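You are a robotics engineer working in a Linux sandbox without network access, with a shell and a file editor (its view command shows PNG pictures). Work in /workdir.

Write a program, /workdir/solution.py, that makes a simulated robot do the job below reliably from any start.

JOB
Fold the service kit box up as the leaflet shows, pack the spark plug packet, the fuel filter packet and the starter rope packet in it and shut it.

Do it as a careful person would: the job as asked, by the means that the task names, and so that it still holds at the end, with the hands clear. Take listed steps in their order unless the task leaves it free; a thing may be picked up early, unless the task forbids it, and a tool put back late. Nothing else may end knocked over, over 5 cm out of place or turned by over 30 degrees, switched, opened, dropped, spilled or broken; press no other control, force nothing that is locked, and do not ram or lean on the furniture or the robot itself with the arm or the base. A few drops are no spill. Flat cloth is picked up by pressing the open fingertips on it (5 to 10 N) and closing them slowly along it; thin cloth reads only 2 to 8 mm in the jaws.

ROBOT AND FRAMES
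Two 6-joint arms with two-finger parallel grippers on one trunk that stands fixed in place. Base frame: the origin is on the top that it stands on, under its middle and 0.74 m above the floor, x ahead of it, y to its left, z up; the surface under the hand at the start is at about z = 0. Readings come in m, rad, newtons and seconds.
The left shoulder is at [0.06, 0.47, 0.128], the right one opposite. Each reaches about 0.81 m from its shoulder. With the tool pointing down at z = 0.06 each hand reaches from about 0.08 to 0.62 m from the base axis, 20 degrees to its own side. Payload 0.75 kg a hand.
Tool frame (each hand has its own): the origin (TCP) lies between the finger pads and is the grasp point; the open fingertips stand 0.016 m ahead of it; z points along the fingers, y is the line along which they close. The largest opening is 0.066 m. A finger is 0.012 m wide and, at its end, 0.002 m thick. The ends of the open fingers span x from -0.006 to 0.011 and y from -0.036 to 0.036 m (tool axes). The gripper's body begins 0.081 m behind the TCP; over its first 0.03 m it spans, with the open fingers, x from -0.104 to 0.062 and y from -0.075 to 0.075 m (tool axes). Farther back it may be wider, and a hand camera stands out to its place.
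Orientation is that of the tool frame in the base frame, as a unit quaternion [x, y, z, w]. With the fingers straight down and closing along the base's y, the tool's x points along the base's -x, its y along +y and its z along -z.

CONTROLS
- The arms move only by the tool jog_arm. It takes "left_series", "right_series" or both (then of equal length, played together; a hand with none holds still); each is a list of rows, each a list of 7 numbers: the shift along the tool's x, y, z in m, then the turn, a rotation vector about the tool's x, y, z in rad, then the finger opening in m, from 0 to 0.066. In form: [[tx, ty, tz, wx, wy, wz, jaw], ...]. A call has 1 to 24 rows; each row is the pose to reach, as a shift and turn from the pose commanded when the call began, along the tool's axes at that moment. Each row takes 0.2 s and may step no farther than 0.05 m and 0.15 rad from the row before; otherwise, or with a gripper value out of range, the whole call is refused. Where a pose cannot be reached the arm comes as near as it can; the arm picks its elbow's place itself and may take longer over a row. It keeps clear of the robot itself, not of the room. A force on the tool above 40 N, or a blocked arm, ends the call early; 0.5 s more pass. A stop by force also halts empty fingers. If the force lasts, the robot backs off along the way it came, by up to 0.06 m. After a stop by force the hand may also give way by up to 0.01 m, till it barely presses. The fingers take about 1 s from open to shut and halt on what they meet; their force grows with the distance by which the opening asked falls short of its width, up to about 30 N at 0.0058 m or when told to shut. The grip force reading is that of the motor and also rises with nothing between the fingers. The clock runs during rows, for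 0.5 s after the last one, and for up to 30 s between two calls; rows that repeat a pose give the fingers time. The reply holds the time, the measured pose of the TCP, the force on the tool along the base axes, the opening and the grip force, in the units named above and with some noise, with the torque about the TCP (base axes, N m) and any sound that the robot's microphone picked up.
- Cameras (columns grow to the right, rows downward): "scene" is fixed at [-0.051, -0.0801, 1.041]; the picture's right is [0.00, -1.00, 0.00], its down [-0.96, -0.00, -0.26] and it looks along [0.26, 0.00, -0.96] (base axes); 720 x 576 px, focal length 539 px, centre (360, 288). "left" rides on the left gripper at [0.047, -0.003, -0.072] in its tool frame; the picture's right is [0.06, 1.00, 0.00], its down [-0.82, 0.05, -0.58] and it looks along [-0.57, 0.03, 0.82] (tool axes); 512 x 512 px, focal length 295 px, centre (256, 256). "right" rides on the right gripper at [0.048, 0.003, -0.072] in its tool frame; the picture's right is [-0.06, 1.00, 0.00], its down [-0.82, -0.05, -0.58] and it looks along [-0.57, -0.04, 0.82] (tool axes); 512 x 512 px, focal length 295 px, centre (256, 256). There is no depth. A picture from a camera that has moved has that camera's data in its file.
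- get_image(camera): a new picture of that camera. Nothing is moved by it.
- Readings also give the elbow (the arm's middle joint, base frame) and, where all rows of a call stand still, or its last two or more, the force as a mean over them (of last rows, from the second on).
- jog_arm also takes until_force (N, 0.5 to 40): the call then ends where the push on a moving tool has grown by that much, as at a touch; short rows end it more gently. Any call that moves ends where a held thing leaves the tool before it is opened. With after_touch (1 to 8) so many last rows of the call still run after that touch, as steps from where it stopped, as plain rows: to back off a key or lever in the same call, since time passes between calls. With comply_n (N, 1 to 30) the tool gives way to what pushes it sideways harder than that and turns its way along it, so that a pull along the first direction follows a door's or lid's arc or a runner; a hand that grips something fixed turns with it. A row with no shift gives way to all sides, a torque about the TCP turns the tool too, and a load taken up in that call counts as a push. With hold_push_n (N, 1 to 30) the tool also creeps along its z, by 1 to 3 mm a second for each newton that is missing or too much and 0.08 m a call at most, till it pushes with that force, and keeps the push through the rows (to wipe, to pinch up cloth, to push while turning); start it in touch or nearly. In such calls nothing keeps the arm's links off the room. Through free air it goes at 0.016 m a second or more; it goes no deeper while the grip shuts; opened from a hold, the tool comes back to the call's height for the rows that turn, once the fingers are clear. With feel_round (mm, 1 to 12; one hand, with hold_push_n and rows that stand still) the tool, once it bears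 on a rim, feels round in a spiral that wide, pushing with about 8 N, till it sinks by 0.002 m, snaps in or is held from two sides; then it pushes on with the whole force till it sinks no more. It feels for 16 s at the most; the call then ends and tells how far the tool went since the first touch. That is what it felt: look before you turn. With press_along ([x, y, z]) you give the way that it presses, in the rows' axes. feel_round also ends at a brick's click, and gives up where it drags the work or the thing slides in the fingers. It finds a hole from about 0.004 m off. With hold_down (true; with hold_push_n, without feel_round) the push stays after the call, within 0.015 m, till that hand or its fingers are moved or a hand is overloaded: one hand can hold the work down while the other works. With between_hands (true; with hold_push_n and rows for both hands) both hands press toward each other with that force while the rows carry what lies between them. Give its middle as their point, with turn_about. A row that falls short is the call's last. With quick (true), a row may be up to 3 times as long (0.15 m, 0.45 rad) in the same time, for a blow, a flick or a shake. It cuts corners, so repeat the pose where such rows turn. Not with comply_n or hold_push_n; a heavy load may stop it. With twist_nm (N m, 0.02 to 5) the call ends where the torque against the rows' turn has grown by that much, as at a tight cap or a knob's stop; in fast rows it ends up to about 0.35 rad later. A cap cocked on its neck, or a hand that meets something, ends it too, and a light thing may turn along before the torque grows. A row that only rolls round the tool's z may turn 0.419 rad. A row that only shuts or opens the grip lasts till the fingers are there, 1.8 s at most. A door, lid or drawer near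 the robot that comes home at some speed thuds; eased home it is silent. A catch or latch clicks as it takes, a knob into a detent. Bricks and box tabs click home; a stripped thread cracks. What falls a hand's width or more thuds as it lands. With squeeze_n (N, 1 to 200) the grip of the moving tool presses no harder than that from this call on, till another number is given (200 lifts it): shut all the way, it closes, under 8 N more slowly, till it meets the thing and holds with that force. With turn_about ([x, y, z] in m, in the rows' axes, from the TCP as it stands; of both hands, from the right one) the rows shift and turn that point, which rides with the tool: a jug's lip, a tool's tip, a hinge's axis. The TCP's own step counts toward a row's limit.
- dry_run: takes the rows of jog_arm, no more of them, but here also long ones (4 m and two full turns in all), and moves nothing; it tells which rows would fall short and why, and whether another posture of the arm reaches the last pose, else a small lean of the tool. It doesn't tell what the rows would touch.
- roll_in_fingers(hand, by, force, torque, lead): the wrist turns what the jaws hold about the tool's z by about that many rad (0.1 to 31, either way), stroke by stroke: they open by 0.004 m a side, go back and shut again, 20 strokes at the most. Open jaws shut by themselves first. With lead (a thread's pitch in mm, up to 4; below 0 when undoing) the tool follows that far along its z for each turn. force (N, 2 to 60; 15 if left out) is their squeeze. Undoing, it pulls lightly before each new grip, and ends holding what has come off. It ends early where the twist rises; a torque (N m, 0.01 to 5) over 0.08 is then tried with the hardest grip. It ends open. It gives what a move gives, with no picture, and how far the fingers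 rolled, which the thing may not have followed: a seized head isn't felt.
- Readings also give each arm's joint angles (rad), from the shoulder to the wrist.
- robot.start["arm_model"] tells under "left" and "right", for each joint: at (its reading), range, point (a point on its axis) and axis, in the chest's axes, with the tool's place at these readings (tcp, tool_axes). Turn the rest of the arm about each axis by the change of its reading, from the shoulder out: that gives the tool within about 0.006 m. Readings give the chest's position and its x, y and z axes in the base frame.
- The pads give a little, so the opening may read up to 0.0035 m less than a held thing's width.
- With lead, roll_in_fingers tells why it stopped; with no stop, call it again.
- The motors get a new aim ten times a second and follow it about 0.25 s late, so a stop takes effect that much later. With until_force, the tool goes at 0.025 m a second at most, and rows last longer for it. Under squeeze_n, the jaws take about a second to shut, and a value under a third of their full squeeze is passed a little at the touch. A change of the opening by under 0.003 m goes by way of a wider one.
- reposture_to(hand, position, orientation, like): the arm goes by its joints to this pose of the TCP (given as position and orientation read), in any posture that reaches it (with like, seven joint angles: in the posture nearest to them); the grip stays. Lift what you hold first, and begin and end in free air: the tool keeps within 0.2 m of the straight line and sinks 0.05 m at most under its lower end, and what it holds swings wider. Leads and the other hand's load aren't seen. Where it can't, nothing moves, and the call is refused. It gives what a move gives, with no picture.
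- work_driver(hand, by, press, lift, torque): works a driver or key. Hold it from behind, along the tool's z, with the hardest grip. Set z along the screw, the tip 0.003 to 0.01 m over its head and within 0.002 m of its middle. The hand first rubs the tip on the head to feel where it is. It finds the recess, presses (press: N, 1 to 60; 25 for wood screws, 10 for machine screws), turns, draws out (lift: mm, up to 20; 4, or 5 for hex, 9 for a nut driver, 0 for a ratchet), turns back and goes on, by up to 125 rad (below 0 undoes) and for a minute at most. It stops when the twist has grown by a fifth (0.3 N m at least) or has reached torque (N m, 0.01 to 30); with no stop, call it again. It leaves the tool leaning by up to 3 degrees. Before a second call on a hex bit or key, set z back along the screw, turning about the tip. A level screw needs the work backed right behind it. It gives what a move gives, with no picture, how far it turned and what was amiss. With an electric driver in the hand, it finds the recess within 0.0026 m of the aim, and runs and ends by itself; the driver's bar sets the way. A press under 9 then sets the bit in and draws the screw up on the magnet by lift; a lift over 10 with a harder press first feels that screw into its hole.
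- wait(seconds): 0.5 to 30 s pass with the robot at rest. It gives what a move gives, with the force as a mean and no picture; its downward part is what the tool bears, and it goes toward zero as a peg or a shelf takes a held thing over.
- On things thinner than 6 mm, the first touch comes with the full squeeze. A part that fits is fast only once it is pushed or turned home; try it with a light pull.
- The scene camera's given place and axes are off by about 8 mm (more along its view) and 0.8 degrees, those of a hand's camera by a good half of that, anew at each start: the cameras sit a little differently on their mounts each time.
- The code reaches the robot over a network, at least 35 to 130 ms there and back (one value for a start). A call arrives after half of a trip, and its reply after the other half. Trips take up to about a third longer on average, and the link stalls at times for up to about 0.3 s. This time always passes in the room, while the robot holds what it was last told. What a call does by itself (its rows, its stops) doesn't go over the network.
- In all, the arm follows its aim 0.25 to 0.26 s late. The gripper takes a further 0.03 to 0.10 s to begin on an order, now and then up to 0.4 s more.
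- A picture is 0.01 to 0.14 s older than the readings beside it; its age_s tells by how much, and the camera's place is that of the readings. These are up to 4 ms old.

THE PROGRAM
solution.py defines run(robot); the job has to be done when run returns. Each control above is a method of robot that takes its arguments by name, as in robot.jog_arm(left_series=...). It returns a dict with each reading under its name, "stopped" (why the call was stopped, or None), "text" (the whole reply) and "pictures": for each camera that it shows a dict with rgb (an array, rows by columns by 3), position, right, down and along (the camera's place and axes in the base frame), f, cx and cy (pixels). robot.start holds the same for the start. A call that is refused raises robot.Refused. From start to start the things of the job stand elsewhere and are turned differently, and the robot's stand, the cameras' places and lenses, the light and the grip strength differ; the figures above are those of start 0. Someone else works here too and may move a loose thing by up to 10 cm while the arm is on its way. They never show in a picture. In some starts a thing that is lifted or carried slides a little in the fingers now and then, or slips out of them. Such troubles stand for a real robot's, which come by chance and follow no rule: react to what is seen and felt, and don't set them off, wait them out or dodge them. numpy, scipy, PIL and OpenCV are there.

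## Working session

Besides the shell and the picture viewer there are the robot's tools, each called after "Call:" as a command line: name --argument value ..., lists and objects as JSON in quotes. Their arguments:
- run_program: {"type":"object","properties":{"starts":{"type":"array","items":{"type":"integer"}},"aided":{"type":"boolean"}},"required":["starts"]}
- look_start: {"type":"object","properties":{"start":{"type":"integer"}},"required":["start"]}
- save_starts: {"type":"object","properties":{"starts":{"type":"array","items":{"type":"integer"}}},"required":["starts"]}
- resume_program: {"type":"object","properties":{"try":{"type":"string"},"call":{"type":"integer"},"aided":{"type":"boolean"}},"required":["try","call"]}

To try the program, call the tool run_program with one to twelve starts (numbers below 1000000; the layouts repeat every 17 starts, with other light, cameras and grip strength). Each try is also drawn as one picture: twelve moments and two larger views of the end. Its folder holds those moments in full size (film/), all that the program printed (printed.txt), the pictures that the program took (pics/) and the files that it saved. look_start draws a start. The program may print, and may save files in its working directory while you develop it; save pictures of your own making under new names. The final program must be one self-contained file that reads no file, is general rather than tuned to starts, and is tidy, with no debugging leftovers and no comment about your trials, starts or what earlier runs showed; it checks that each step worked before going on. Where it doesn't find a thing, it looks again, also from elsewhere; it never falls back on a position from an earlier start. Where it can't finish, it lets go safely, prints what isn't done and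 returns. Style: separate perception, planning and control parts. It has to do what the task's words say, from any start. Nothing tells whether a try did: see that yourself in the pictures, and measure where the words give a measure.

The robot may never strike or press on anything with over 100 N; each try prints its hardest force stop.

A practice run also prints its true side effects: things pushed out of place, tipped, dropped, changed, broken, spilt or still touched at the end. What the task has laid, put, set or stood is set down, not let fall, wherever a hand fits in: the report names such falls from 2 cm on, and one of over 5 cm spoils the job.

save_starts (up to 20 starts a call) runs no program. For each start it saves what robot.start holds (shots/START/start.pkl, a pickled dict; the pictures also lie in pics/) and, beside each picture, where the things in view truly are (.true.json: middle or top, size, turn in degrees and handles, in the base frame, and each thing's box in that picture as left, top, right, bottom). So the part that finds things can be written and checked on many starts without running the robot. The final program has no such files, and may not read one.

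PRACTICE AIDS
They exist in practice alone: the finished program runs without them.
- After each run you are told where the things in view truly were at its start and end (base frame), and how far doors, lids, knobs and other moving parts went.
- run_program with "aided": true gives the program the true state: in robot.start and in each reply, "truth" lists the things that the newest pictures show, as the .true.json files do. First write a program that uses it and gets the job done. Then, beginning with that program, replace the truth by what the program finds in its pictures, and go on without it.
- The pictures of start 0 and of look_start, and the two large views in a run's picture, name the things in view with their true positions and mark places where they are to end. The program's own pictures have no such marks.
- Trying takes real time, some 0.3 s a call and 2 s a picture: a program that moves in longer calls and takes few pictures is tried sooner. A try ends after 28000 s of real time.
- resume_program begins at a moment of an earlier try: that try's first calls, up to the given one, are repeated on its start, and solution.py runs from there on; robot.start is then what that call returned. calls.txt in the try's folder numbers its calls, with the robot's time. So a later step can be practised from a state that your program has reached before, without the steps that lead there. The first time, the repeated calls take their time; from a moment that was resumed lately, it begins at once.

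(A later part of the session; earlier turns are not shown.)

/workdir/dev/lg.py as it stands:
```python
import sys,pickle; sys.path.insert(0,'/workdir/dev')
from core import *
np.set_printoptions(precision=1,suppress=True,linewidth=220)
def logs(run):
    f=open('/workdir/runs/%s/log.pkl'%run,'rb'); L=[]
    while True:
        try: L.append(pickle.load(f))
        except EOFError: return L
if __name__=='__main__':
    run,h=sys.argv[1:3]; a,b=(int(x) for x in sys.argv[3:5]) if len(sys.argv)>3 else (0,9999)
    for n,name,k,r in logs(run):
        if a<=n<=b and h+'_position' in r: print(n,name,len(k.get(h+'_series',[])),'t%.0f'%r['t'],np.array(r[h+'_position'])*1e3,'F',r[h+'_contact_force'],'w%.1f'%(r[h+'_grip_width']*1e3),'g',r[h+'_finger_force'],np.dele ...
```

```bash
cd /workdir && cat src/50_servo.py && cat dev/d.py && cat dev/an.py
```

```text
# ======================================================================================
# Control: the arms
# ======================================================================================


class Trouble(Exception):
    """A step did not work."""


class NoWay(Trouble):
    """A move was not made, for want of room."""


class Overload(Trouble):
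    """The robot has stopped at its force limit."""


class Moved(Trouble):
    """The carton is not where the step was planned for."""


class Stuck(Exception):
    """Trying again is of no use."""


class Arm:
    """One arm's latest readings, its last command, and a learnt model of how it trails commands."""

    def __init__(self, hand):
        self.hand = hand
        self.command, self.jaw_command = None, JAW_OPEN
        self.exact = False              # whether the command is known, not guessed
        self.heading = np.zeros(6)
        self.aim = None                 # the last waypoint that was asked for
        # per joint: lag by friction (rad) and sag per unit of gravity torque (rad per N m)
        self.trail = np.array([[2.4, 0], [17.5, -3.6], [7, -1.9], [2, -20], [3, -16], [4, 0]]) / 1000
        self.trail_spread = np.array([np.diag([a, b]) ** 2.0 for a, b in
                                      np.array([[1, 0], [3, 0.5], [2, 0.5], [1, 8], [1, 6], [1.5, 0]]) / 1000])

    def read(self, reply):
        self.read_pose = pose(reply[self.hand + "_position"],
                              Rotation.from_quat(reply[self.hand + "_orientation"]).as_matrix())
        self.read_joints = np.delete(reply[self.hand + "_joint angles"], 2)
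        self.jaw = reply[self.hand + "_grip_width"]
        self.force = np.array(reply[self.hand + "_contact_force"])

    def lead(self, joints, heading):
        """How far the command must lie beyond joints for the arm to get there."""
        return self.trail[:, 0] * heading + self.trail[:, 1] * gravity_torque(self.hand, joints)

    def learn(self, moving):
        """Refine the trailing model, or else the guess at the command, from where the joints that were moving have come to rest."""
        lag = solve_joints(self.hand, self.command) - self.read_joints
        if not self.exact:
            self.command = forward(self.hand, self.read_joints + np.where(moving, self.lead(self.read_joints, self.heading), lag))
            return
        for j, terms in enumerate(np.column_stack([self.heading, gravity_torque(self.hand, self.read_joints)])):
            if moving[j]:
                gain = self.trail_spread[j] @ terms / (terms @ self.trail_spread[j] @ terms + 0.002 ** 2)
                self.trail[j] += gain * np.clip(lag[j] - terms @ self.trail[j], -0.006, 0.006)
                self.trail_spread[j] -= np.outer(gain, terms @ self.trail_spread[j])


class Servo:
    """Moves the true tool poses along given paths, allowing for joint offsets, friction and sag."""

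    ROWS = 24
    SAFE_READING = 34       # N; the robot stops at 40

    def __init__(self, robot, estimator):
        self.robot, self.estimator = robot, estimator
        self.arms = {hand: Arm(hand) for hand in HANDS}
        self.clicks = 0
        self.overloads = 0          # each makes the arms press less, till a step has worked
        self.carrying = False       # otherwise it is no harm when card slides out of the fingers
        self._read(robot.start)
        for hand in HANDS:
            self.guess_command(hand)

    def _read(self, reply):
        self.reply = reply
        self.clicks += str(reply.get("heard")).count("click")
        for arm in self.arms.values():
            arm.read(reply)

    def guess_command(self, hand):
        """The command of an arm that was told to stay where it was, and has since sagged until friction held it."""
        arm = self.arms[hand]
        sag = arm.lead(arm.read_joints, 0)
        lead = np.sign(sag) * np.maximum(np.abs(sag) - arm.trail[:, 0], 0)
        arm.command, arm.exact = forward(hand, arm.read_joints + lead), False

    def joints(self, hand):
        return solve_joints(hand, self.tool(hand))

    def tool(self, hand):
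        arm = self.arms[hand]
        return self.estimator.corrected(hand, arm.read_joints, arm.read_pose)

    def view(self, camera, picture=None):
        picture = picture or self.robot.get_image(camera=camera)["pictures"][camera]
        if camera == "scene":
            return View(camera, picture)
        arm = self.arms[camera]
        return View(camera, picture, arm.read_joints, arm.read_pose)

    def wait(self, seconds):
        self._read(self.robot.wait(seconds=seconds))

    def synchronise(self, hand):
        """Rows count from the commanded pose, which a stop leaves unknown; naming a pose outright, in free air, mends that."""
        arm = self.arms[hand]
        if arm.exact:
            return
        self.guess_command(hand)
        T = raised(arm.command, 0.004)
        try:
            self._read(self.robot.reposture_to(hand=hand, position=T[:3, 3].tolist(), like=np.insert(arm.read_joints, 2, 0).tolist(),
                                               orientation=Rotation.from_matrix(T[:3, :3]).as_quat().tolist()))
            arm.command, arm.exact = T, True
        except self.robot.Refused:
            pass

    def _targets(self, hand, path, onward):
        """Commanded poses, jaw openings and joint headings that make the arm pass through path."""
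        arm, offsets, rows = self.arms[hand], self.estimator.offsets(hand), []
        before = anchor = solve_joints(hand, arm.aim.pose) - offsets if onward else arm.read_joints
        heading = arm.heading
        for joints, jaw, force in path:
            yielding, joints = joint_yield(hand, joints, force), joints - offsets
            change = joints - anchor
            moving = np.abs(change) > 0.0012
            heading, anchor = np.where(moving, np.sign(change), heading), np.where(moving, joints, anchor)
            if np.abs(joints - before).max() < 1e-5:
                heading = np.where(np.abs(yielding) > 0.002, np.sign(yielding), heading)
            if force.any():
                shares = np.linspace(1, 0.3, 15)
                readings = np.linalg.norm(np.outer(shares, force) + friction_force(hand, joints, heading), axis=1)
                yielding = yielding * shares[np.argmin(np.maximum(readings, self.SAFE_READING - 3 * min(self.overloads, 3)))]
            rows.append((forward(hand, joints + arm.lead(joints, heading) + yielding), jaw, heading, np.abs(change) > 0.004))
            before = joints
        return rows

    def _play(self, targets, options):
        """Send the targets, cut into rows of allowed length, in as few calls as may be."""
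        commands, rows = {hand: self.arms[hand].command for hand in targets}, []
        for k in range(max(map(len, targets.values()))):
            due = {hand: path[min(k, len(path) - 1)] for hand, path in targets.items()}
            steps = np.array([pose_step(commands[hand], due[hand][0]) for hand in due])
            parts = int((np.linalg.norm(steps.reshape(-1, 2, 3), axis=2) / [0.048, 0.145]).max()) + 1
            rows += [{hand: (blend(commands[hand], target[0], (i + 1) / parts), *target[1:3]) for hand, target in due.items()}
                     for i in range(parts)]
            commands = {hand: target[0] for hand, target in due.items()}
        while rows:
            batch, rows = rows[:self.ROWS], rows[self.ROWS:]
            try:
                self._read(self.robot.jog_arm(**options, **{
                    hand + "_series": [[*pose_step(self.arms[hand].command, row[hand][0]).tolist(), float(np.clip(row[hand][1], 0, JAW_OPEN))]
                                       for row in batch] for hand in targets}))
            except self.robot.Refused as refusal:
                raise Trouble("a move was refused (%s)" % refusal)
            for hand, row in batch[-1].items():
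                self.arms[hand].command, self.arms[hand].jaw_command, self.arms[hand].heading = row
            stop = self.reply["stopped"]
            if stop:
                for hand in HANDS:
                    self.guess_command(hand)
                if "left the tool" not in stop or self.carrying:
                    self.overloads += "force" in stop
                    raise (Overload if "force" in stop else Trouble)("the arm %s" % re.split(r" \(the|;", stop)[0])
                rows = batch[min(int(re.search(r"row (\d+)", stop).group(1)), len(batch)) - 1:] + rows
            elif any("out of reach" in key for key in self.reply):
                for hand in targets:
                    self.guess_command(hand)
                raise NoWay("an arm could not follow its path")

    def shift_aim(self, hand, shift):
        """Go on as if the last waypoint had lain that much farther."""
        arm = self.arms[hand]
        arm.aim = arm.aim._replace(pose=pose(shift) @ arm.aim.pose)

    def follow(self, paths, free=False, onward=False, **options):
        """Play {hand: [(true joint angles, jaw, force to exert), ...]}, one entry a row; free says that nothing is touched."""
        targets = {hand: self._targets(hand, path, onward) for hand, path in paths.items()}
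        for hand, path in paths.items():
            self.arms[hand].aim = Waypoint(forward(hand, path[-1][0]), *path[-1][1:])
        self._play(targets, options)
        if free:
            for hand, rows in targets.items():
                self.arms[hand].learn(rows[-1][3])

    def straight(self, hand, waypoints, step=0.02, turn=0.1, start=None):
        """Rows along straight tool moves through waypoints."""
        last, path = start or Waypoint(self.tool(hand), self.arms[hand].jaw_command), []
        for point in waypoints:
            point = Waypoint(*point)
            point = point._replace(jaw=last.jaw if point.jaw is None else point.jaw)
            move = pose_step(last.pose, point.pose)
            n = max(1, int(np.ceil(max(np.linalg.norm(move[:3]) / step, np.linalg.norm(move[3:]) / turn,
                                       abs(point.jaw - last.jaw) / 0.012, np.linalg.norm(point.force - last.force) / 6))))
            path += [(solve_joints(hand, blend(last.pose, point.pose, t)), last.jaw + t * (point.jaw - last.jaw),
                      last.force + t * (point.force - last.force)) for t in np.arange(1, n + 1) / n]
            last = point
        return path

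    def move(self, hand, waypoints, step=0.02, turn=0.1, free=False, onward=False, braced=False, **options):
        """onward goes on from the last waypoint, not from where the tool is; braced has the other hand, which is
        pressing down, push against this one's sideways forces."""
        paths = {hand: self.straight(hand, waypoints, step, turn, self.arms[hand].aim if onward else None)}
        if braced:
            T, jaw, _ = self.arms[OTHER[hand]].aim
            paths[OTHER[hand]] = [(solve_joints(OTHER[hand], T), jaw, bracing(force)) for _, _, force in paths[hand]]
        self.follow(paths, free, onward, **options)

    def grip(self, hand, jaw, **options):
        arm = self.arms[hand]
        self._play({hand: [(arm.command, jaw, arm.heading)] * 2}, options)


# dev wrapper round Job: logs against the truth, saves views and snapshots
import sys,pickle,os,time,glob,traceback
import core
from core import *
core.flap_step=core.bend_step
np.set_printoptions(precision=0,suppress=True,linewidth=250)
SHORT=lambda k:''.join(w[0] for w in k.split()).upper() if ' ' in k else k
class Proxy:
    def __init__(s,r,n=0):
        s._r=r; s.start=r.start; s.Refused=r.Refused; s.n=n; s.t=0; s.truth={}; s.log=open('log.pkl','ab'); s.take(r.start)
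    def take(s,r):
        s.t=r.get('t',s.t)
        for t in r.get('truth') or []: s.truth[t['name'].replace('service kit box ','').replace('lid wing','wing').replace('lid flap','flap')]=dict(t,n=s.n)
    def __getattr__(s,name):
        def f(**k):
            s.n+=1
            try: r=getattr(s._r,name)(**k)
            except s.Refused as e: print('   [%d] REFUSED'%s.n,name,str(e)[:150]); raise
            s.take(r)
            for key in r:
                if not key.startswith(('left_','right_','chest','stopped')) and 'joints allow' not in key and 'stops so far' not in key and key not in('text','t','truth','pictures','taken'): print('   [%d]'%s.n,key[:150],str(r[key])[:100])
            if r['stopped'] and 'force' not in r['stopped']: print('   [%d] STOP'%s.n,r['stopped'][8:60])
            pickle.dump((s.n,name,k,{a:b for a,b in r.items() if a not in('pictures','text')}),s.log); s.log.flush()
            return r
        return f
class D(Job):
    def __init__(s,robot,snap=None):
        st=pickle.load(open('/workdir/runs/%s/snap%d.pkl'%snap,'rb')) if snap else None
        s.r=Proxy(robot,st['n'] if st else 0)
        if st: s.r.start=dict(s.r.start,pictures={})
        Job.__init__(s,s.r); s.resumed=bool(st); s.seen={}; s.shown=[]
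        if st:
            s.estimator.__dict__.update(st['E']); s.room.__dict__.update(st['room']); s.r.truth=st['truth']; s.servo.clicks=st['clicks']
            for h in HANDS: s.servo.arms[h].__dict__.update(st['arms'][h])
            s.__dict__.update(st['job']); s.views={c:View(c,*a) for c,a in st['views'].items()}
    def pack(s,v):
        g=v.given; return dict(rgb=v.rgb,position=g[:3,3],right=g[:3,0],down=g[:3,1],along=g[:3,2],f=v.f,cx=v.centre[0]+.5,cy=v.centre[1]+.5),v.joints,v.tool
    def snap(s):
        pickle.dump(dict(n=s.r.n,E=s.estimator.__dict__,room=s.room.__dict__,truth=s.r.truth,clicks=s.servo.clicks,arms={h:s.servo.arms[h].__dict__ for h in HANDS},
            job={k:v for k,v in s.__dict__.items() if k not in('r','estimator','room','servo','planner','views','resumed')},views={c:s.pack(s.views[c]) for c in HANDS}),open('snap%d.pkl'%s.r.n,'wb'))
    def say(s,*a): print('%d t%d c%d'%(s.r.n,s.r.t,time.process_time()),*a,flush=True)
    def get_bearings(s):
        if s.resumed: return
        Job.get_bearings(s); T=s.r.truth; e=lambda p,k:(np.array(p[:2])-T[k]['centre'][:2])*1e3 if k in T and p is not None else None
        s.say('BEARINGS box',s.place*[1e3,1e3,1/DEG],s.err(),'leaf',e(s.room.leaflet,'box leaflet'),*[(k[:4],(p.place[:2]*1e3).round().tolist(),str(e(p.place,k+' packet'))) for k,p in s.room.packets.items()],'tips',*[p*1e3 for p in s.room.trinkets])
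    def err(s):
        b=s.r.truth.get('service kit box'); return b and 'e%s'%(Planner.moves(np.array([*b['centre'][:2],b['yaw']*DEG]),s.place)*[1e3,1e3,1/DEG])+(' tilt%d'%b['tilt'] if b['tilt']>2 else '')
    def folds(s):
        T=s.r.truth; out=[]
        for k,a in s.angles.items():
            t=T.get(k,{}).get('now'); a=a/DEG
            if (abs(a)>2.5 or abs(t or 0)>2.5) and (k in s.shown or abs(a-s.seen.get(k,0))>3.5 or t is not None and abs(t-a)>6 and T[k]['n']==s.r.n): s.seen[k]=a; out.append('%s%.0f'%(SHORT(k),a)+('' if t is None or abs(t-a)<2.5 else '(%s%.0f)'%('' if T[k]['n']==s.r.n else '~',t)))
        return ' '.join(out)
    def see(s,cam):
        v=Job.see(s,cam); cv2.imwrite('c%03d_%s.jpg'%(s.r.n,cam),v.rgb[:,:,::-1],[1,95]); p=s.pack(v); p[0].pop('rgb')
        pickle.dump(dict(p=p,cam=cam,E=s.estimator.__dict__,truth=s.r.truth,scans=s.unknown),open('w%03d.pkl'%s.r.n,'wb')); return v
    def look(s,cam):
        f=Job.look(s,cam)
        if not f: s.say('   look failed',cam)
        return f
    def measure(s):
        n=s.r.n; s.shown=list(s.unknown)
        try: Job.measure(s)
        finally: s.say(getattr(s,'last',''),'(%d)'%((s.r.n-n)//2),'->',s.folds(),s.err())
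    def next_step(s):
        if not s.unknown:
            s.snap()
            if s.until and s.until(s): raise SystemExit
        Job.next_step(s)
    def perform(s,step,st):
        s.last='%s %s @%d %s %.2f/%.2f'%(step.kind.upper(),SHORT(step.panel),s.r.n,st.hand[0],st.score,st.stroke.cost); Job.perform(s,step,st)
    until=None
    def slide(s,goal):
        s.say('SLIDE',s.place*[1e3,1e3,1/DEG],'->',s.planner.places[goal]*[1e3,1e3,1/DEG]); Job.slide(s,goal)
    def _drag(s,hand,handle,route):
        Job._drag(s,hand,handle,route); s.say('   drag',hand[0],'pinch'*handle.pinch,s.place*[1e3,1e3,1/DEG])
    def _transfer(s,name,hand,start,goal,width,arrived):
        n=s.r.n; Job._transfer(s,name,hand,start,goal,width,arrived); p=s.packed.get(name) or s.room.packets.get(name); t=s.r.truth.get(name+' packet')
        s.say('CARRY',name,'@%d'%n,hand[0],'lean%.0f'%(np.arccos(-start[2,2])/DEG),start[:2,3]*1e3,'->','in'*(name in s.packed),p.place*[1e3,1e3,1/DEG],t and (s.packet(name).place[:2]-t['centre'][:2])*1e3)
    def sight_packet(s,name):
        s.say('   sight',name); Job.sight_packet(s,name)
    def find_carton(s,*a):
        n=s.r.n; Job.find_carton(s,*a)
        if s.r.n>n+1: s.say('   found carton',s.err())
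def which(robot,snaps):
    for run,n in snaps:
        st=pickle.load(open('/workdir/runs/%s/snap%d.pkl'%(run,n),'rb'))
        if all(np.abs(st['arms'][h]['read_pose'][:3,3]-robot.start[h+'_position']).max()<.002 for h in HANDS): return run,n
    raise ValueError('no such snapshot')
def go(robot,snap=None,cls=D,until=None):
    if isinstance(snap,list): snap=which(robot,snap)
    cls.until=staticmethod(until) if until else None
    core.Job=lambda r:cls(r,snap)
    with open('say.txt','w',buffering=1) as f, contextlib.redirect_stdout(f):
        try: core.run(robot)
        except SystemExit: pass
        except Exception: print(traceback.format_exc()[-1500:])
    print(open('say.txt').read().splitlines()[-1][:100])
# an.py run a b [hands]: fingertips and forces in the box frame, with the true folds
from lg import *
import glob
np.set_printoptions(precision=0,suppress=True,linewidth=250)
SHORT=lambda k:''.join(w[0] for w in k.split()).upper() if ' ' in k else k
nm=lambda t:t['name'].replace('service kit box ','').replace('lid wing','wing').replace('lid flap','flap')
def est(run,n):
    ws=sorted(glob.glob('/workdir/runs/%s/w*.pkl'%run)); ws=[w for w in ws if int(w[-7:-4])<=n] or ws[:1]
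    E=Estimator(); E.__dict__.update(pickle.load(open(ws[-1],'rb'))['E']); return E
def report(run,a,b,hands=None):
    last={}; prev={}
    for n,name,k,r in logs(run):
        T={nm(t):t for t in r.get('truth') or []}; ch=[]
        for key,t in T.items():
            if 'now' in t and abs(t['now']-last.get(key,0))>1.5: ch.append('%s%.0f'%(SHORT(key),t['now'])); last[key]=t['now']
        if 'service kit box' in T: box=T['service kit box']
        if not(a<=n<=b) or 'left_position' not in r: continue
        E=est(run,n); C=E.carton; out=[]
        for h in HANDS:
            if (hands and h[0] not in hands) or (not hands and h+'_series' not in k): continue
            P=pose(r[h+'_position'],Rotation.from_quat(r[h+'_orientation']).as_matrix()); q=np.delete(r[h+'_joint angles'],2)
            L=inverse(C)@E.corrected(h,q,P); w=r[h+'_grip_width']
            tips=[transform(L,fingertip(s,w))*1e3 for s in ((1,-1) if w>.004 else (0,))]
            out.append('%s%d %s F%s'%(h[0],len(k.get(h+'_series',[])),''.join(map(str,tips)),-C[:3,:3].T@r[h+'_contact_force']))
        mv=(inverse(C)@table_pose(*box['centre'][:2],box['yaw']*DEG)); mv=table_place(mv)*[1e3,1e3,1/DEG]
        print(n,' | '.join(out),'box%s'%mv,('tilt%d'%box['tilt'])*(box['tilt']>1),' '.join(ch),(r['stopped'] or '')[8:40],r.get('heard') or '')
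if __name__=='__main__': report(sys.argv[1],int(sys.argv[2]),int(sys.argv[3]),*sys.argv[4:])
```

```bash
cd /workdir && cat src/40_planner.py
```

```text
# ======================================================================================
# Planning: who does a stroke from where, and how the arms and the carton get there
# ======================================================================================


class Room:
    """What stands on the table besides the carton."""

    # upright cylinders (x, y, radius, height): the foot of the robot's mast, and each arm's column and foot plate
    MAST_FOOT = [(0, 0, 0.048, 0.04), (0, 0, 0.036, 0.11)]
    BASES = [(0.06, y, r, h) for y in (-0.47, 0.47) for r, h in ((0.075, 0.17), (0.115, 0.025))]

    def __init__(self):
        self.leaflet, self.trinkets, self.packets = None, [], {}

    def clearance(self, balls, bases=True):
        """Least gap between each group of balls (..., n, 4) and all that must stay untouched."""
        x, y, z, radius = np.moveaxis(balls, -1, 0)
        gaps = np.hypot(x + 0.34 * np.clip(z - 0.1, 0, 0.47), y) - np.where(z > 0.6, 0.12, 0.032)      # the mast leans back and bears a head
        for cx, cy, r, height in self.MAST_FOOT + self.BASES * bases + [(*place, 0.025, 0.025) for place in self.trinkets]:
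            gaps = np.minimum(gaps, np.maximum(np.hypot(x - cx, y - cy) - r, z - height))
        for packet in self.packets.values():
            beyond = np.abs(transform(inverse(table_pose(*packet.place)), balls[..., :3])) - np.array(packet.size) * [0.5, 0.5, 1]
            gaps = np.minimum(gaps, beyond.max(-1))
        if self.leaflet is None:
            return (gaps - radius).min(-1)
        (width, depth, height), local = LEAFLET, transform(inverse(table_pose(*self.leaflet)), balls[..., :3])
        face = np.maximum((z * LEAFLET_LEAN - (local[..., 1] + depth / 2) * height) / np.hypot(LEAFLET_LEAN, height),
                          np.maximum(z - height, local[..., 1] - depth / 2))
        end = np.abs(local[..., 0]) - width / 2
        gaps = np.minimum(gaps, np.where((face > 0) & (end > 0), np.hypot(face, end), np.maximum(face, end)))
        return (gaps - radius).min(-1)


Keys = namedtuple("Keys", "poses jaws forces stages")


def key_poses(legs, last):
    """A few waypoints that stand for a whole stroke, each with the number of the carton's shape at that moment."""
    keys = []
    for name, leg in legs.items():
        if name == "back":      # retraces the work
            continue
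        stages = np.linspace(*{"work": (0, last - 1), "hover": (0, 0), "reach": (0, 0)}.get(name, (last, last)), len(leg))
        for point, stage in zip(leg, stages):
            move = point.pose - keys[-1][0] if keys else np.ones((4, 4))
            if (point is leg[-1] or np.linalg.norm(move[:3, 3]) > 0.028 or np.abs(move[:3, :3]).max() > 0.45
                    or np.linalg.norm(point.force - keys[-1][2]) > 7):
                keys.append((*point, round(stage)))
    return Keys(*(np.array(column) for column in zip(*keys)))


def as_commanded(balls, forces):
    """A working gripper's balls (keys, n, 4), and the same about as they lie towards the holding one in the
    commanded poses, which is where the robot checks them."""
    shift = forces * [0.0018, 0.0018, 0.0008] + 0.025 * EZ
    return np.concatenate([balls, balls + lifted(shift, 0.0)[:, None]]).reshape(-1, 4)


def gap_between_arms(hand, joints, jaws, forces, holder):
    """Least gap between a working arm and the holding arm with the joint angles holder, as they are and as commanded."""
    other = OTHER[hand]
    gaps = [gap_between(arm_balls(hand, joints, jaws), arm_balls(other, holder, 0.0)).min() + 0.005]
    for q, jaw, force in zip(joints, jaws, forces):
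        gaps.append(gap_between(arm_balls(hand, q + joint_yield(hand, q, force), jaw),
                                arm_balls(other, holder + joint_yield(other, holder, bracing(force)), 0.0)))
    return min(gaps) - 0.005


Stance = namedtuple("Stance", "score hand stroke hold posture")
HOVER = 0.04


class Choices:
    """A step's strokes and holds, rated as far as that does not depend on where the carton lies.
    Ratings are 1 with all the wanted margins and 0 where something touches or a joint is at its limit."""

    def __init__(self, step, failures=()):
        """failures are the hands and postures with which the step has been tried in vain."""
        self.step, self.failures = step, failures
        shapes = [carton_balls(shape) for shape in step.shapes]
        card = np.vstack(shapes[:-1])
        card = card[np.unique(np.round(card[:, :3] / 0.006), axis=0, return_index=True)[1]]
        bystanders = carton_balls(step.shapes[0], set(PANELS) - step.touched)
        self.keys = [key_poses(stroke.legs, len(shapes) - 1) for stroke in step.strokes]
        swept = [gripper_balls(keys.poses, keys.jaws) for keys in self.keys]
        self.stroke_costs = np.array([stroke.cost for stroke in step.strokes], float)
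        self.stroke_ratings = np.array([min(self.off_table(path).min(), gap_between(path[:, ABOVE_TIPS], bystanders).min() + 0.004,
                                            *(gap_between(balls[ABOVE_FINGERS], shapes[stage]) for balls, stage in zip(path, keys.stages)))
                                        for path, keys in zip(swept, self.keys)]) / 0.008
        if not step.holds:
            return
        holds, costs, margins = (np.array(column) for column in zip(*step.holds))
        balls = gripper_balls(holds, np.zeros(len(holds)))
        ratings = np.minimum(self.off_table(balls), gap_between(balls[:, ABOVE_TIPS], card) - margins) / 0.008
        keep = ratings >= min(0.3, ratings.max())
        self.holds, self.hold_costs, self.hold_ratings = holds[keep], costs[keep], ratings[keep]
        self.pair_ratings = np.array([np.minimum(gap_between(balls[keep], as_commanded(path, keys.forces)) / 0.02,
                                                 self._steadiness(keys)) for path, keys in zip(swept, self.keys)])

    def _steadiness(self, keys):
        """Rating of each hold by the moment with which the stroke would spin the carton about it."""
        levers = (keys.poses @ np.r_[TIP, 1])[:, None, :3] - (self.holds @ np.r_[TIP, 1])[:, :3]
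        return (0.95 - np.abs(np.cross(levers, keys.forces[:, None])[..., 2]).max(0)) / 0.55

    def posture(self, hand, number, cartons):
        """The joint angles halfway through a stroke."""
        poses = self.keys[number].poses
        return solve_joints(hand, cartons @ poses[len(poses) // 2])

    def costs(self, hand, cartons):
        """By carton pose and stroke; what is like a failure costs more."""
        costs = np.tile(self.stroke_costs, (len(cartons), 1))
        for failed in (posture for who, posture in self.failures if who == hand):
            away = np.stack([self.posture(hand, k, cartons) - failed for k in range(len(self.keys))], 1)
            costs += 0.2 * np.exp(-away ** 2 @ [3, 5, 5, 1, 1, 0.05])
        return costs

    @staticmethod
    def off_table(balls):
        return (balls[..., ABOVE_FINGERS, 2] - balls[..., ABOVE_FINGERS, 3]).min(-1) - CARD


class Planner:
    PARKED = {hand: tool_at([0.25, 0.47 * s, 0.19], tool_axes(-EZ, EY)) for hand, s in (("left", 1), ("right", -1))}
    GRID = np.arange(0.06, 0.421, 0.02), np.arange(-0.32, 0.141, 0.02), np.arange(-180, 180, 10) * DEG
    JOINT_STEP = np.array([0.07, 0.07, 0.08, 0.11, 0.11, 0.13])
    VIEWS = [pointing_down(bearing, lean, roll) for lean, bearings in ((0, (0, 30, 60)), (20, range(0, 360, 60)), (36, range(0, 360, 45)),
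                                                                       (50, range(0, 360, 30))) for bearing in bearings for roll in range(4)]

    def __init__(self, room, estimator):
        self.room, self.estimator = room, estimator
        self.places = np.stack(np.meshgrid(*self.GRID, indexing="ij"), -1).reshape(-1, 3)

    def reach(self, hand, poses, jaws, forces=None):
        """Rating of each path of tool poses (..., n, 4, 4) by joint limits, by the forces to exert and by the room."""
        q = solve_joints(hand, poses)
        ratings = joint_margin(q - self.estimator.offsets(hand)).min(-1) / 0.2
        if q.shape[-2] > 1:
            ratings[np.abs(np.diff(q, axis=-2)).max((-1, -2)) > 2.5] = -1
        # with the elbow nearly straight or nearly shut, the joints' friction reads as so much force that little is left to work with
        ratings = np.minimum(ratings, np.interp(q[..., 2] - ELBOW_SET, np.array([10, 55, 125, 155]) * DEG, [0, 1, 1, 0]).min(-1))
        good = ratings > 0
        if good.any() and forces is not None and forces.any():
            ratings[good] = np.minimum(ratings[good], (40 - push_reading(hand, q[good], forces[good]).max(-1)) / 10)
        if good.any():
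            balls = arm_balls(hand, q[good], np.broadcast_to(jaws, q.shape[:-1])[good])
            ratings[good] = np.minimum(ratings[good], self.room.clearance(balls).min(-1) / 0.02)
        return np.minimum(ratings, 1)

    def _scores(self, choices, cartons, hand):
        """Scores by carton pose, stroke and hold, with this hand doing the stroke."""
        strokes = np.stack([self.reach(hand, cartons[:, None] @ keys.poses, keys.jaws, keys.forces @ np.swapaxes(cartons[:, :3, :3], 1, 2))
                            if rating > 0 else -np.ones(len(cartons)) for keys, rating in zip(choices.keys, choices.stroke_ratings)], 1)
        strokes = np.minimum(strokes, choices.stroke_ratings)
        if not choices.step.holds:
            return (strokes - choices.costs(hand, cartons))[..., None]
        holds, useful = -np.ones((len(cartons), len(choices.holds))), strokes.max(1) > 0
        holds[useful] = self.reach(OTHER[hand], (cartons[useful, None] @ choices.holds)[:, :, None], 0.0)
        ratings = np.minimum(np.minimum(strokes[:, :, None], choices.pair_ratings), np.minimum(holds, choices.hold_ratings)[:, None])
        return ratings - choices.costs(hand, cartons)[..., None] - choices.hold_costs

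    def survey(self, choices, places):
        """The best score of a step at each of these places of the carton, before the arms are checked against each other."""
        if not len(places):
            return np.zeros(0)
        parts = np.array_split(table_pose(*places.T), 1 + len(places) // 25)
        return np.concatenate([np.max([self._scores(choices, part, hand).max((1, 2)) for hand in HANDS], 0) for part in parts])

    def stance(self, choices, carton, held=None):
        """The best hand, stroke and hold for a step; held is the hand and hold already in place, which is liked."""
        best, card = Stance(-1, None, None, None, None), carton_balls(choices.step.shapes[0], table=carton)
        for hand in HANDS:
            scores = self._scores(choices, carton[None], hand)[0]
            if choices.step.holds and held and held[0] == OTHER[hand]:
                scores[:, np.abs(choices.holds - held[1]).max((1, 2)) < 1e-6] += 0.1
            for index in np.argsort(-scores, axis=None)[:200]:
                i, j = np.unravel_index(index, scores.shape)
                if scores[i, j] <= max(best.score, 0):
                    break
                (poses, jaws, forces, _), hold = choices.keys[i], choices.holds[j] if choices.step.holds else None
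                holder = solve_joints(OTHER[hand], self.PARKED[OTHER[hand]] if hold is None else carton @ hold)
                gap = gap_between_arms(hand, solve_joints(hand, carton @ poses), jaws, forces @ carton[:3, :3].T, holder)
                score = min(scores[i, j], gap / 0.02)
                if score > max(best.score, 0) and self._way_in(hand, carton @ poses[0], np.vstack([arm_balls(OTHER[hand], holder, 0.0), card])):
                    best = Stance(score, hand, choices.step.strokes[i], hold, choices.posture(hand, i, carton))
        return best

    def _way_in(self, hand, T, obstacles):
        ends = solve_joints(hand, np.array([self.PARKED[hand], T]))
        return self.transit(hand, *ends, [JAW_OPEN], obstacles, patience=0) is not None

    # ---- sliding the carton ----

    def carton_clearance(self, angles, places):
        """Gap between the carton and the room at each place; flat card may lie under an arm's foot plate."""
        rim = carton_rim(angles)
        rim = rim[np.unique(np.round(rim / [0.03, 0.03, 1]), axis=0, return_index=True)[1]]
        standing, gaps = rim[:, 2] > 2 * CARD, []
        for part in np.array_split(table_pose(*places.T), 1 + len(places) // 1000):
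            balls = balls_of(rim @ np.swapaxes(part[:, :3, :3], 1, 2) + part[:, None, :3, 3], 0.006)
            gap = self.room.clearance(balls, bases=False)
            gaps.append(np.minimum(gap, self.room.clearance(balls[:, standing])) if standing.any() else gap)
        return np.concatenate(gaps)

    @staticmethod
    def effort(move):
        return np.linalg.norm(move * [1, 1, 0.2], axis=-1)

    def slides(self, angles, start):
        """Cost of sliding the carton from start to each of self.places, their clearances, and each one's predecessor."""
        shape, gaps = tuple(len(axis) for axis in self.GRID), self.carton_clearance(angles, self.places)
        toll = 1 + np.clip((0.03 - gaps) / 0.015, 0, None) ** 2 + 300 * (gaps < -0.008)
        index, spacing = np.arange(len(gaps)).reshape(shape), np.array([axis[1] - axis[0] for axis in self.GRID])
        padded, links = np.pad(np.pad(index, [(0, 0), (0, 0), (1, 1)], "wrap"), [(1, 1), (1, 1), (0, 0)], constant_values=-1), []
        for move in itertools.product((-1, 0, 1), repeat=3):
            neighbour = padded[tuple(slice(1 + d, 1 + d + n) for d, n in zip(move, shape))]
            a, b = index[neighbour >= 0], neighbour[neighbour >= 0]
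            links.append((self.effort(spacing * move) * (toll[a] + toll[b]) / 2, a, b))
        away = self.effort(self.moves(start, self.places))
        near = np.argsort(away)[:10]
        links.append(((away[near] + 1e-4) * toll[near], np.full(len(near), len(gaps)), near))
        costs, a, b = (np.concatenate(part) for part in zip(*links))
        costs, before = csgraph.dijkstra(csr_matrix((costs, (a, b)), (len(gaps) + 1,) * 2), indices=len(gaps), return_predecessors=True)
        return costs[:-1], gaps, before[:-1]

    @staticmethod
    def moves(start, places):
        moves = places - start
        moves[..., 2] = wrap(moves[..., 2])
        return moves

    def route(self, angles, start, goal):
        """Places in small steps along which the carton slides from start to the place numbered goal."""
        before, chain = self.slides(angles, start)[2], [goal]
        while before[chain[-1]] < len(before):
            chain.append(before[chain[-1]])
        chain = np.vstack([start, self.places[chain[::-1]]])
        chain[:, 2] = np.unwrap(chain[:, 2])
        gaps, route, i = self.carton_clearance(angles, chain), [chain[:1]], 0
        while i < len(chain) - 1:
            for j in range(len(chain) - 1, i, -1):
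                line = np.linspace(chain[i], chain[j], 2 + int(self.effort(chain[j] - chain[i]) / 0.012))[1:]
                if j == i + 1 or self.carton_clearance(angles, line).min() > min(gaps[i:j + 1].min() - 0.002, 0.025):
                    break
            route.append(line)
            i = j
        return np.vstack(route)

    def best_place(self, angles, start, groups, shunned, enough):
        """The place from which the most of the coming work can be done. groups yields the tasks in the order in which
        they are due, each task a list of Choices; gives the place's number, or None if none allows a task of the first group."""
        costs, gaps, _ = self.slides(angles, start)
        usable = (gaps > 0.008) & (costs < 8)
        for place in shunned:
            usable &= self.effort(self.moves(place, self.places)) > 0.035
        candidates = np.flatnonzero(usable)
        draw = np.random.default_rng(len(shunned)).random(len(candidates))
        candidates = candidates[np.argsort(draw * (0.5 + costs[candidates]))[:420]]
        values = -0.9 * np.sqrt(costs[candidates]) + np.minimum(gaps[candidates], 0.04) * 10
        running, first = np.ones(len(candidates), bool), None
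        for group in groups:
            places, done = self.places[candidates[running]], []
            for task in group:
                scores = np.ones(len(places))
                for choices in task:
                    alive = scores > enough
                    scores[alive] = np.minimum(scores[alive], self.survey(choices, places[alive]))
                done.append(scores > enough)
                values[running] += np.where(done[-1], 0.7 * scores if first else 2 * np.minimum(scores, 0.9), 0)
            if not first:
                first, values[~np.any(done, 0)] = group, -np.inf
            running[running] = np.all(done, 0)
            if not running.any():
                break
            running &= values >= np.sort(values)[-60:][0]
        for k in np.argsort(-values)[:12]:
            if np.isfinite(values[k]) and any(self.stance(task[0], table_pose(*self.places[candidates[k]])).score > enough for task in first):
                return candidates[k]
        return None

    def slide_grip(self, angles, route):
        """The hand and handle that take the carton farthest along the route, and the number of its places that they cover."""
        cartons, card, best = table_pose(*route.T), carton_balls(angles), (0, None, None, 0)
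        for handle in handles(angles):
            poses = np.array([handle.hover.pose, handle.grip.pose])
            if gap_between(gripper_balls(poses, [handle.grip.jaw] * 2)[:, ABOVE_FINGERS], card).min() < 0.005:
                continue
            for hand in HANDS:
                ratings = np.minimum.accumulate(self.reach(hand, cartons[:, None] @ poses, handle.hover.jaw))
                jumps = np.abs(np.diff(solve_joints(hand, cartons @ poses[1]), axis=0)).max(1) > 1
                count = int(((ratings > 0.2) & (np.r_[0, np.cumsum(jumps)] == 0)).sum())
                value = (count - 1) * (1 + ratings[count - 1] - handle.cost)
                if count > 1 and value > best[0]:
                    best = value, hand, handle, count
        return best[1:]

    # ---- carrying packets ----

    def _grasp_ratings(self, hand, places, poses, jaws, obstacles):
        """Ratings by pose of the packet and by grasp."""
        tools = places[:, None] @ poses
        ratings = self.reach(hand, np.stack([withdrawn(tools, 0.07), tools, raised(tools, 0.07)], -3), jaws[:, None])
        for k in np.flatnonzero(ratings.max(1) > 0):
            good, near = ratings[k] > 0, obstacles[np.linalg.norm(obstacles[:, :3] - places[k, :3, 3], axis=1) < 0.25]
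            balls = gripper_balls(np.stack([tools[k, good], raised(tools[k, good], 0.03)]), np.tile(jaws[good], (2, 1)))
            gaps = np.minimum(gap_between(balls, near).min(0) + 0.004, Choices.off_table(balls[0]))
            ratings[k, good] = np.minimum(ratings[k, good], gaps / 0.01)
        return ratings

    def carry(self, packet, goals, costs, obstacles):
        """The hand, grasp, width and goal with which to carry a packet to one of the goals, or else to a spot from which
        another grasp can; None if there is no way."""
        poses, widths, extra = grasps(packet.size)

        def rated(places, opening):
            ratings = np.array([self._grasp_ratings(hand, places, poses, np.minimum(widths + opening, JAW_OPEN), obstacles) for hand in HANDS])
            return np.where(ratings > 0.15, ratings - extra, -9)

        def free(places):
            balls = np.array([packet_balls(packet._replace(place=np.zeros(3)), T) for T in places])
            return np.minimum(self.room.clearance(balls), gap_between(balls, obstacles))

        taking = rated(table_pose(*packet.place)[None], 0.02)
        setting = rated(goals, 0.008) - costs[:, None] - 9 * (free(goals) < 0.002)[:, None]
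        scores = np.minimum(taking, setting)
        if scores.max() < -1:
            goals = table_pose(*np.array(list(itertools.product(np.arange(0.14, 0.5, 0.08), np.arange(-0.3, 0.4, 0.08), np.arange(8) * np.pi / 4))).T)
            goals = goals[free(goals) > 0.04]
            there = rated(goals, 0.02)
            scores = np.minimum(np.minimum(taking, there), np.minimum(there, setting.max(1, keepdims=True)).max((0, 2))[:, None])
        hand, goal, grasp = np.unravel_index(scores.argmax(), scores.shape)
        return (HANDS[hand], poses[grasp], widths[grasp], goals[goal]) if scores.max() > -1 else None

    # ---- free moves ----

    def viewpoints(self, hand, point, distance, obstacles):
        """Tool poses that point at point from that far, and what it costs to take them."""
        poses = np.array([pose(point - distance * axes[:, 2], axes) for axes in self.VIEWS])
        gaps = gap_between(arm_balls(hand, solve_joints(hand, poses), JAW_OPEN), obstacles)
        ratings = np.minimum(self.reach(hand, poses[:, None], JAW_OPEN), gaps / 0.03)
        return poses[ratings > 0.45], (2 - ratings + poses[:, 2, 2])[ratings > 0.45]

    def transit(self, hand, start, goal, jaws, obstacles, load=0.0, patience=200):
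        """Joint rows from start to goal that keep clear of the room, the table and the obstacles (balls); None if there are none.
        load is the radius of what the hand carries."""
        def above(q, height):
            T = raised(forward(hand, q), height)
            T[:2, 3] += 0.3 * height * unit(SHOULDER[hand][:2] - T[:2, 3])
            up = solve_joints(hand, T)
            up[5] = q[5] + wrap(up[5] - q[5])
            return np.clip(up, JOINT_LOW + 0.1, JOINT_HIGH - 0.1) if height else q

        def rated(corners):
            rows = np.vstack([np.linspace(a, b, 2 + int(np.max(np.abs(b - a) / self.JOINT_STEP)))[1:]
                              for a, b in zip(corners, corners[1:]) if b is not a])
            balls = arm_balls(hand, np.vstack([start, (np.vstack([start, rows[:-1]]) + rows) / 2, rows]), max(jaws))
            gaps = (balls[..., 2] - balls[..., 3]).min(1)
            balls[:, 2:4, 3] += load
            gaps = np.minimum(gaps, np.minimum(self.room.clearance(balls), gap_between(balls, obstacles)))
            blocked = gaps.min() < min(0.006, gaps[0] - 0.002, gaps[-1] - 0.002)
            return np.inf if blocked else len(rows) + 30 * (np.clip(1 - gaps / 0.028, 0, 1) ** 2).sum(), rows

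        heights = (0, 0.05, 0.11, 0.2)
        tries = [rated([start, above(start, a), above(goal, b), goal]) for a, b in itertools.product(heights, heights) if abs(a - b) < 0.12]
        draw, parked = np.random.default_rng(0), solve_joints(hand, self.PARKED[hand])
        while len(tries) < patience and (min(cost for cost, _ in tries) == np.inf or 13 < len(tries) < 40):
            ends = [above(q, draw.choice(heights[:3])) for q in (start, goal)]
            via = draw.dirichlet([1, 1, 1]) @ [*ends, parked] + draw.normal(0, 0.2, 6)
            tries.append(rated([start, ends[0], above(via, 0.01 + 0.2 * draw.random()), ends[1], goal]))
        cost, rows = min(tries, key=lambda found: found[0])
        return rows if cost < np.inf else None
```

```bash
cd /workdir && for s in 0 1 3 4 5 6 7 9 14 15 16; do n=$(grep -m1 'SHUT lid' runs/081_start$s/say.txt | sed 's/.*@\([0-9]*\).*/\1/'); sn=$(ls runs/081_start$s | grep snap | sed 's/snap//;s/.pkl//' | sort -n | awk -v n=$n '$1<=n' | tail -3 | tr '\n' ' '); echo "start$s shut@$n snaps $sn :: $(grep -m1 'SHUT lid' runs/081_start$s/say.txt | cut -c1-110)"; done; cat dev/ed.py; cat dev/tl.py | head -30
```

```text
start0 shut@585 snaps 551 563 577  :: 603 t1390 c124 SHUT lid @585 l 0.61/0.10 (5) -> WT93 BW45(49) lid17(12) flap55 LFE83(90) e[ 2.  2. -1.]
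start1 shut@569 snaps 532 544 559  :: 598 t1396 c130 SHUT lid @569 r 0.28/0.12 (11) -> BW37 lid11(8) flap44 RFE83(~90) e[-1.  4.  1.]
start3 shut@527 snaps 485 498 519  :: 551 t1307 c123 SHUT lid @527 l 0.61/0.10 (8) -> BW45 lid10 flap47 LFE84(~90) e[ 9. -4. -0.]
start4 shut@572 snaps 536 549 564  :: 610 t1420 c136 SHUT lid @572 l 0.59/0.10 (15) -> BW86(33) lid90(~8) flap88(~49) e[ 2. -4.  0.]
start5 shut@773 snaps 737 749 764  :: 804 t1810 c167 SHUT lid @773 l 0.47/0.10 (11) -> BW58(46) lid99(31) flap62(35) e[ 70. -91.   2.]
start6 shut@572 snaps 529 542 564  :: 599 t1412 c127 SHUT lid @572 r 0.60/0.10 (10) -> BW46 lid14 flap51 e[-1. -1. -1.]
start7 shut@658 snaps 632 643 650  :: 681 t1609 c150 SHUT lid @658 l 0.63/0.10 (8) -> BW38 lid8 flap49(44) e[-1.  5.  1.]
start9 shut@731 snaps 704 715 722  :: 756 t1761 c158 SHUT lid @731 l 0.52/0.12 (9) -> BW43 lid7(10) flap47 RFE83(~90) e[-1.  3. -0.]
start14 shut@499 snaps 464 476 491  :: 519 t1279 c128 SHUT lid @499 l 0.51/0.10 (6) -> WT90 IW89 BW43(45) lid15(12) flap45(49) e[-1.  3.  1.]
start15 shut@587 snaps 551 564 579  :: 606 t1437 c136 SHUT lid @587 l 0.58/0.10 (6) -> BW43 lid13 flap47 e[-1.  1.  0.]
start16 shut@689 snaps 654 666 680  :: 707 t1644 c144 SHUT lid @689 l 0.63/0.10 (5) -> BW43 lid15(12) flap46 LFE81(90) RFE83(~90) e[-1.  3.  1.]
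G,P,T,S,L,V,J=('/workdir/src/%s.py'%n for n in ('10_geometry','20_perception','25_things','30_strokes','40_planner','50_servo','60_job'))
def sub(path, old, new, count=1):
    s=open(path).read(); assert s.count(old)>=1, (path, old[:70]); open(path,'w').write(s.replace(old,new,count))
def between(path, a, b, new):
    s=open(path).read(); i=s.index(a); j=s.index(b,i+1); open(path,'w').write(s[:i]+new+s[j:])
from d import *
import time
np.set_printoptions(precision=2)
def load(run,n):
    st=pickle.load(open('/workdir/runs/%s/snap%d.pkl'%(run,n),'rb'))
    E=Estimator(); E.__dict__.update(st['E']); R=Room(); R.__dict__.update(st['room']); return E,R,Planner(R,E)
def share(Pn,step,label=''):
    t=time.time(); ch=Choices(step); gaps=Pn.carton_clearance(step.shapes[0],Pn.places); pl=Pn.places[gaps>.008]; pl=pl[np.random.default_rng(0).permutation(len(pl))[:500]]
    sc=Pn.survey(ch,pl); best=np.argsort(-sc)[:6]
    print(label,step.kind,step.panel,'share %.2f %.2f'%((sc>.4).mean(),(sc>.7).mean()),[round(float(Pn.stance(ch,table_pose(*pl[k])).score),2) for k in best],'%.0fs'%(time.time()-t),flush=True)
    return ch,pl,sc
if __name__=='__main__':
    E,R,Pn=load('065_start6',415); A=E.angles
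    for name,ang in (('left wing',{**A,'left wing':0}),('left side',FLAT),('inner wall',{**A,'front wall':0,'wall top':0,'inner wall':0,'left wing':0,'right wing':0})):
        share(Pn,lift_step(ang,name))
    share(Pn,raise_step(A,'back wall'))
    B={**A,'back wall':36*DEG}; st=flap_step(B,'flap'); ch=share(Pn,st)[0]; print(ch.stroke_ratings[:30])
    for k in range(3): share(Pn,st._replace(strokes=st.strokes[10*k:10*k+10]),'lead%d'%k)
    share(Pn,shut_step({**B,'flap':50*DEG},'lid'))
```

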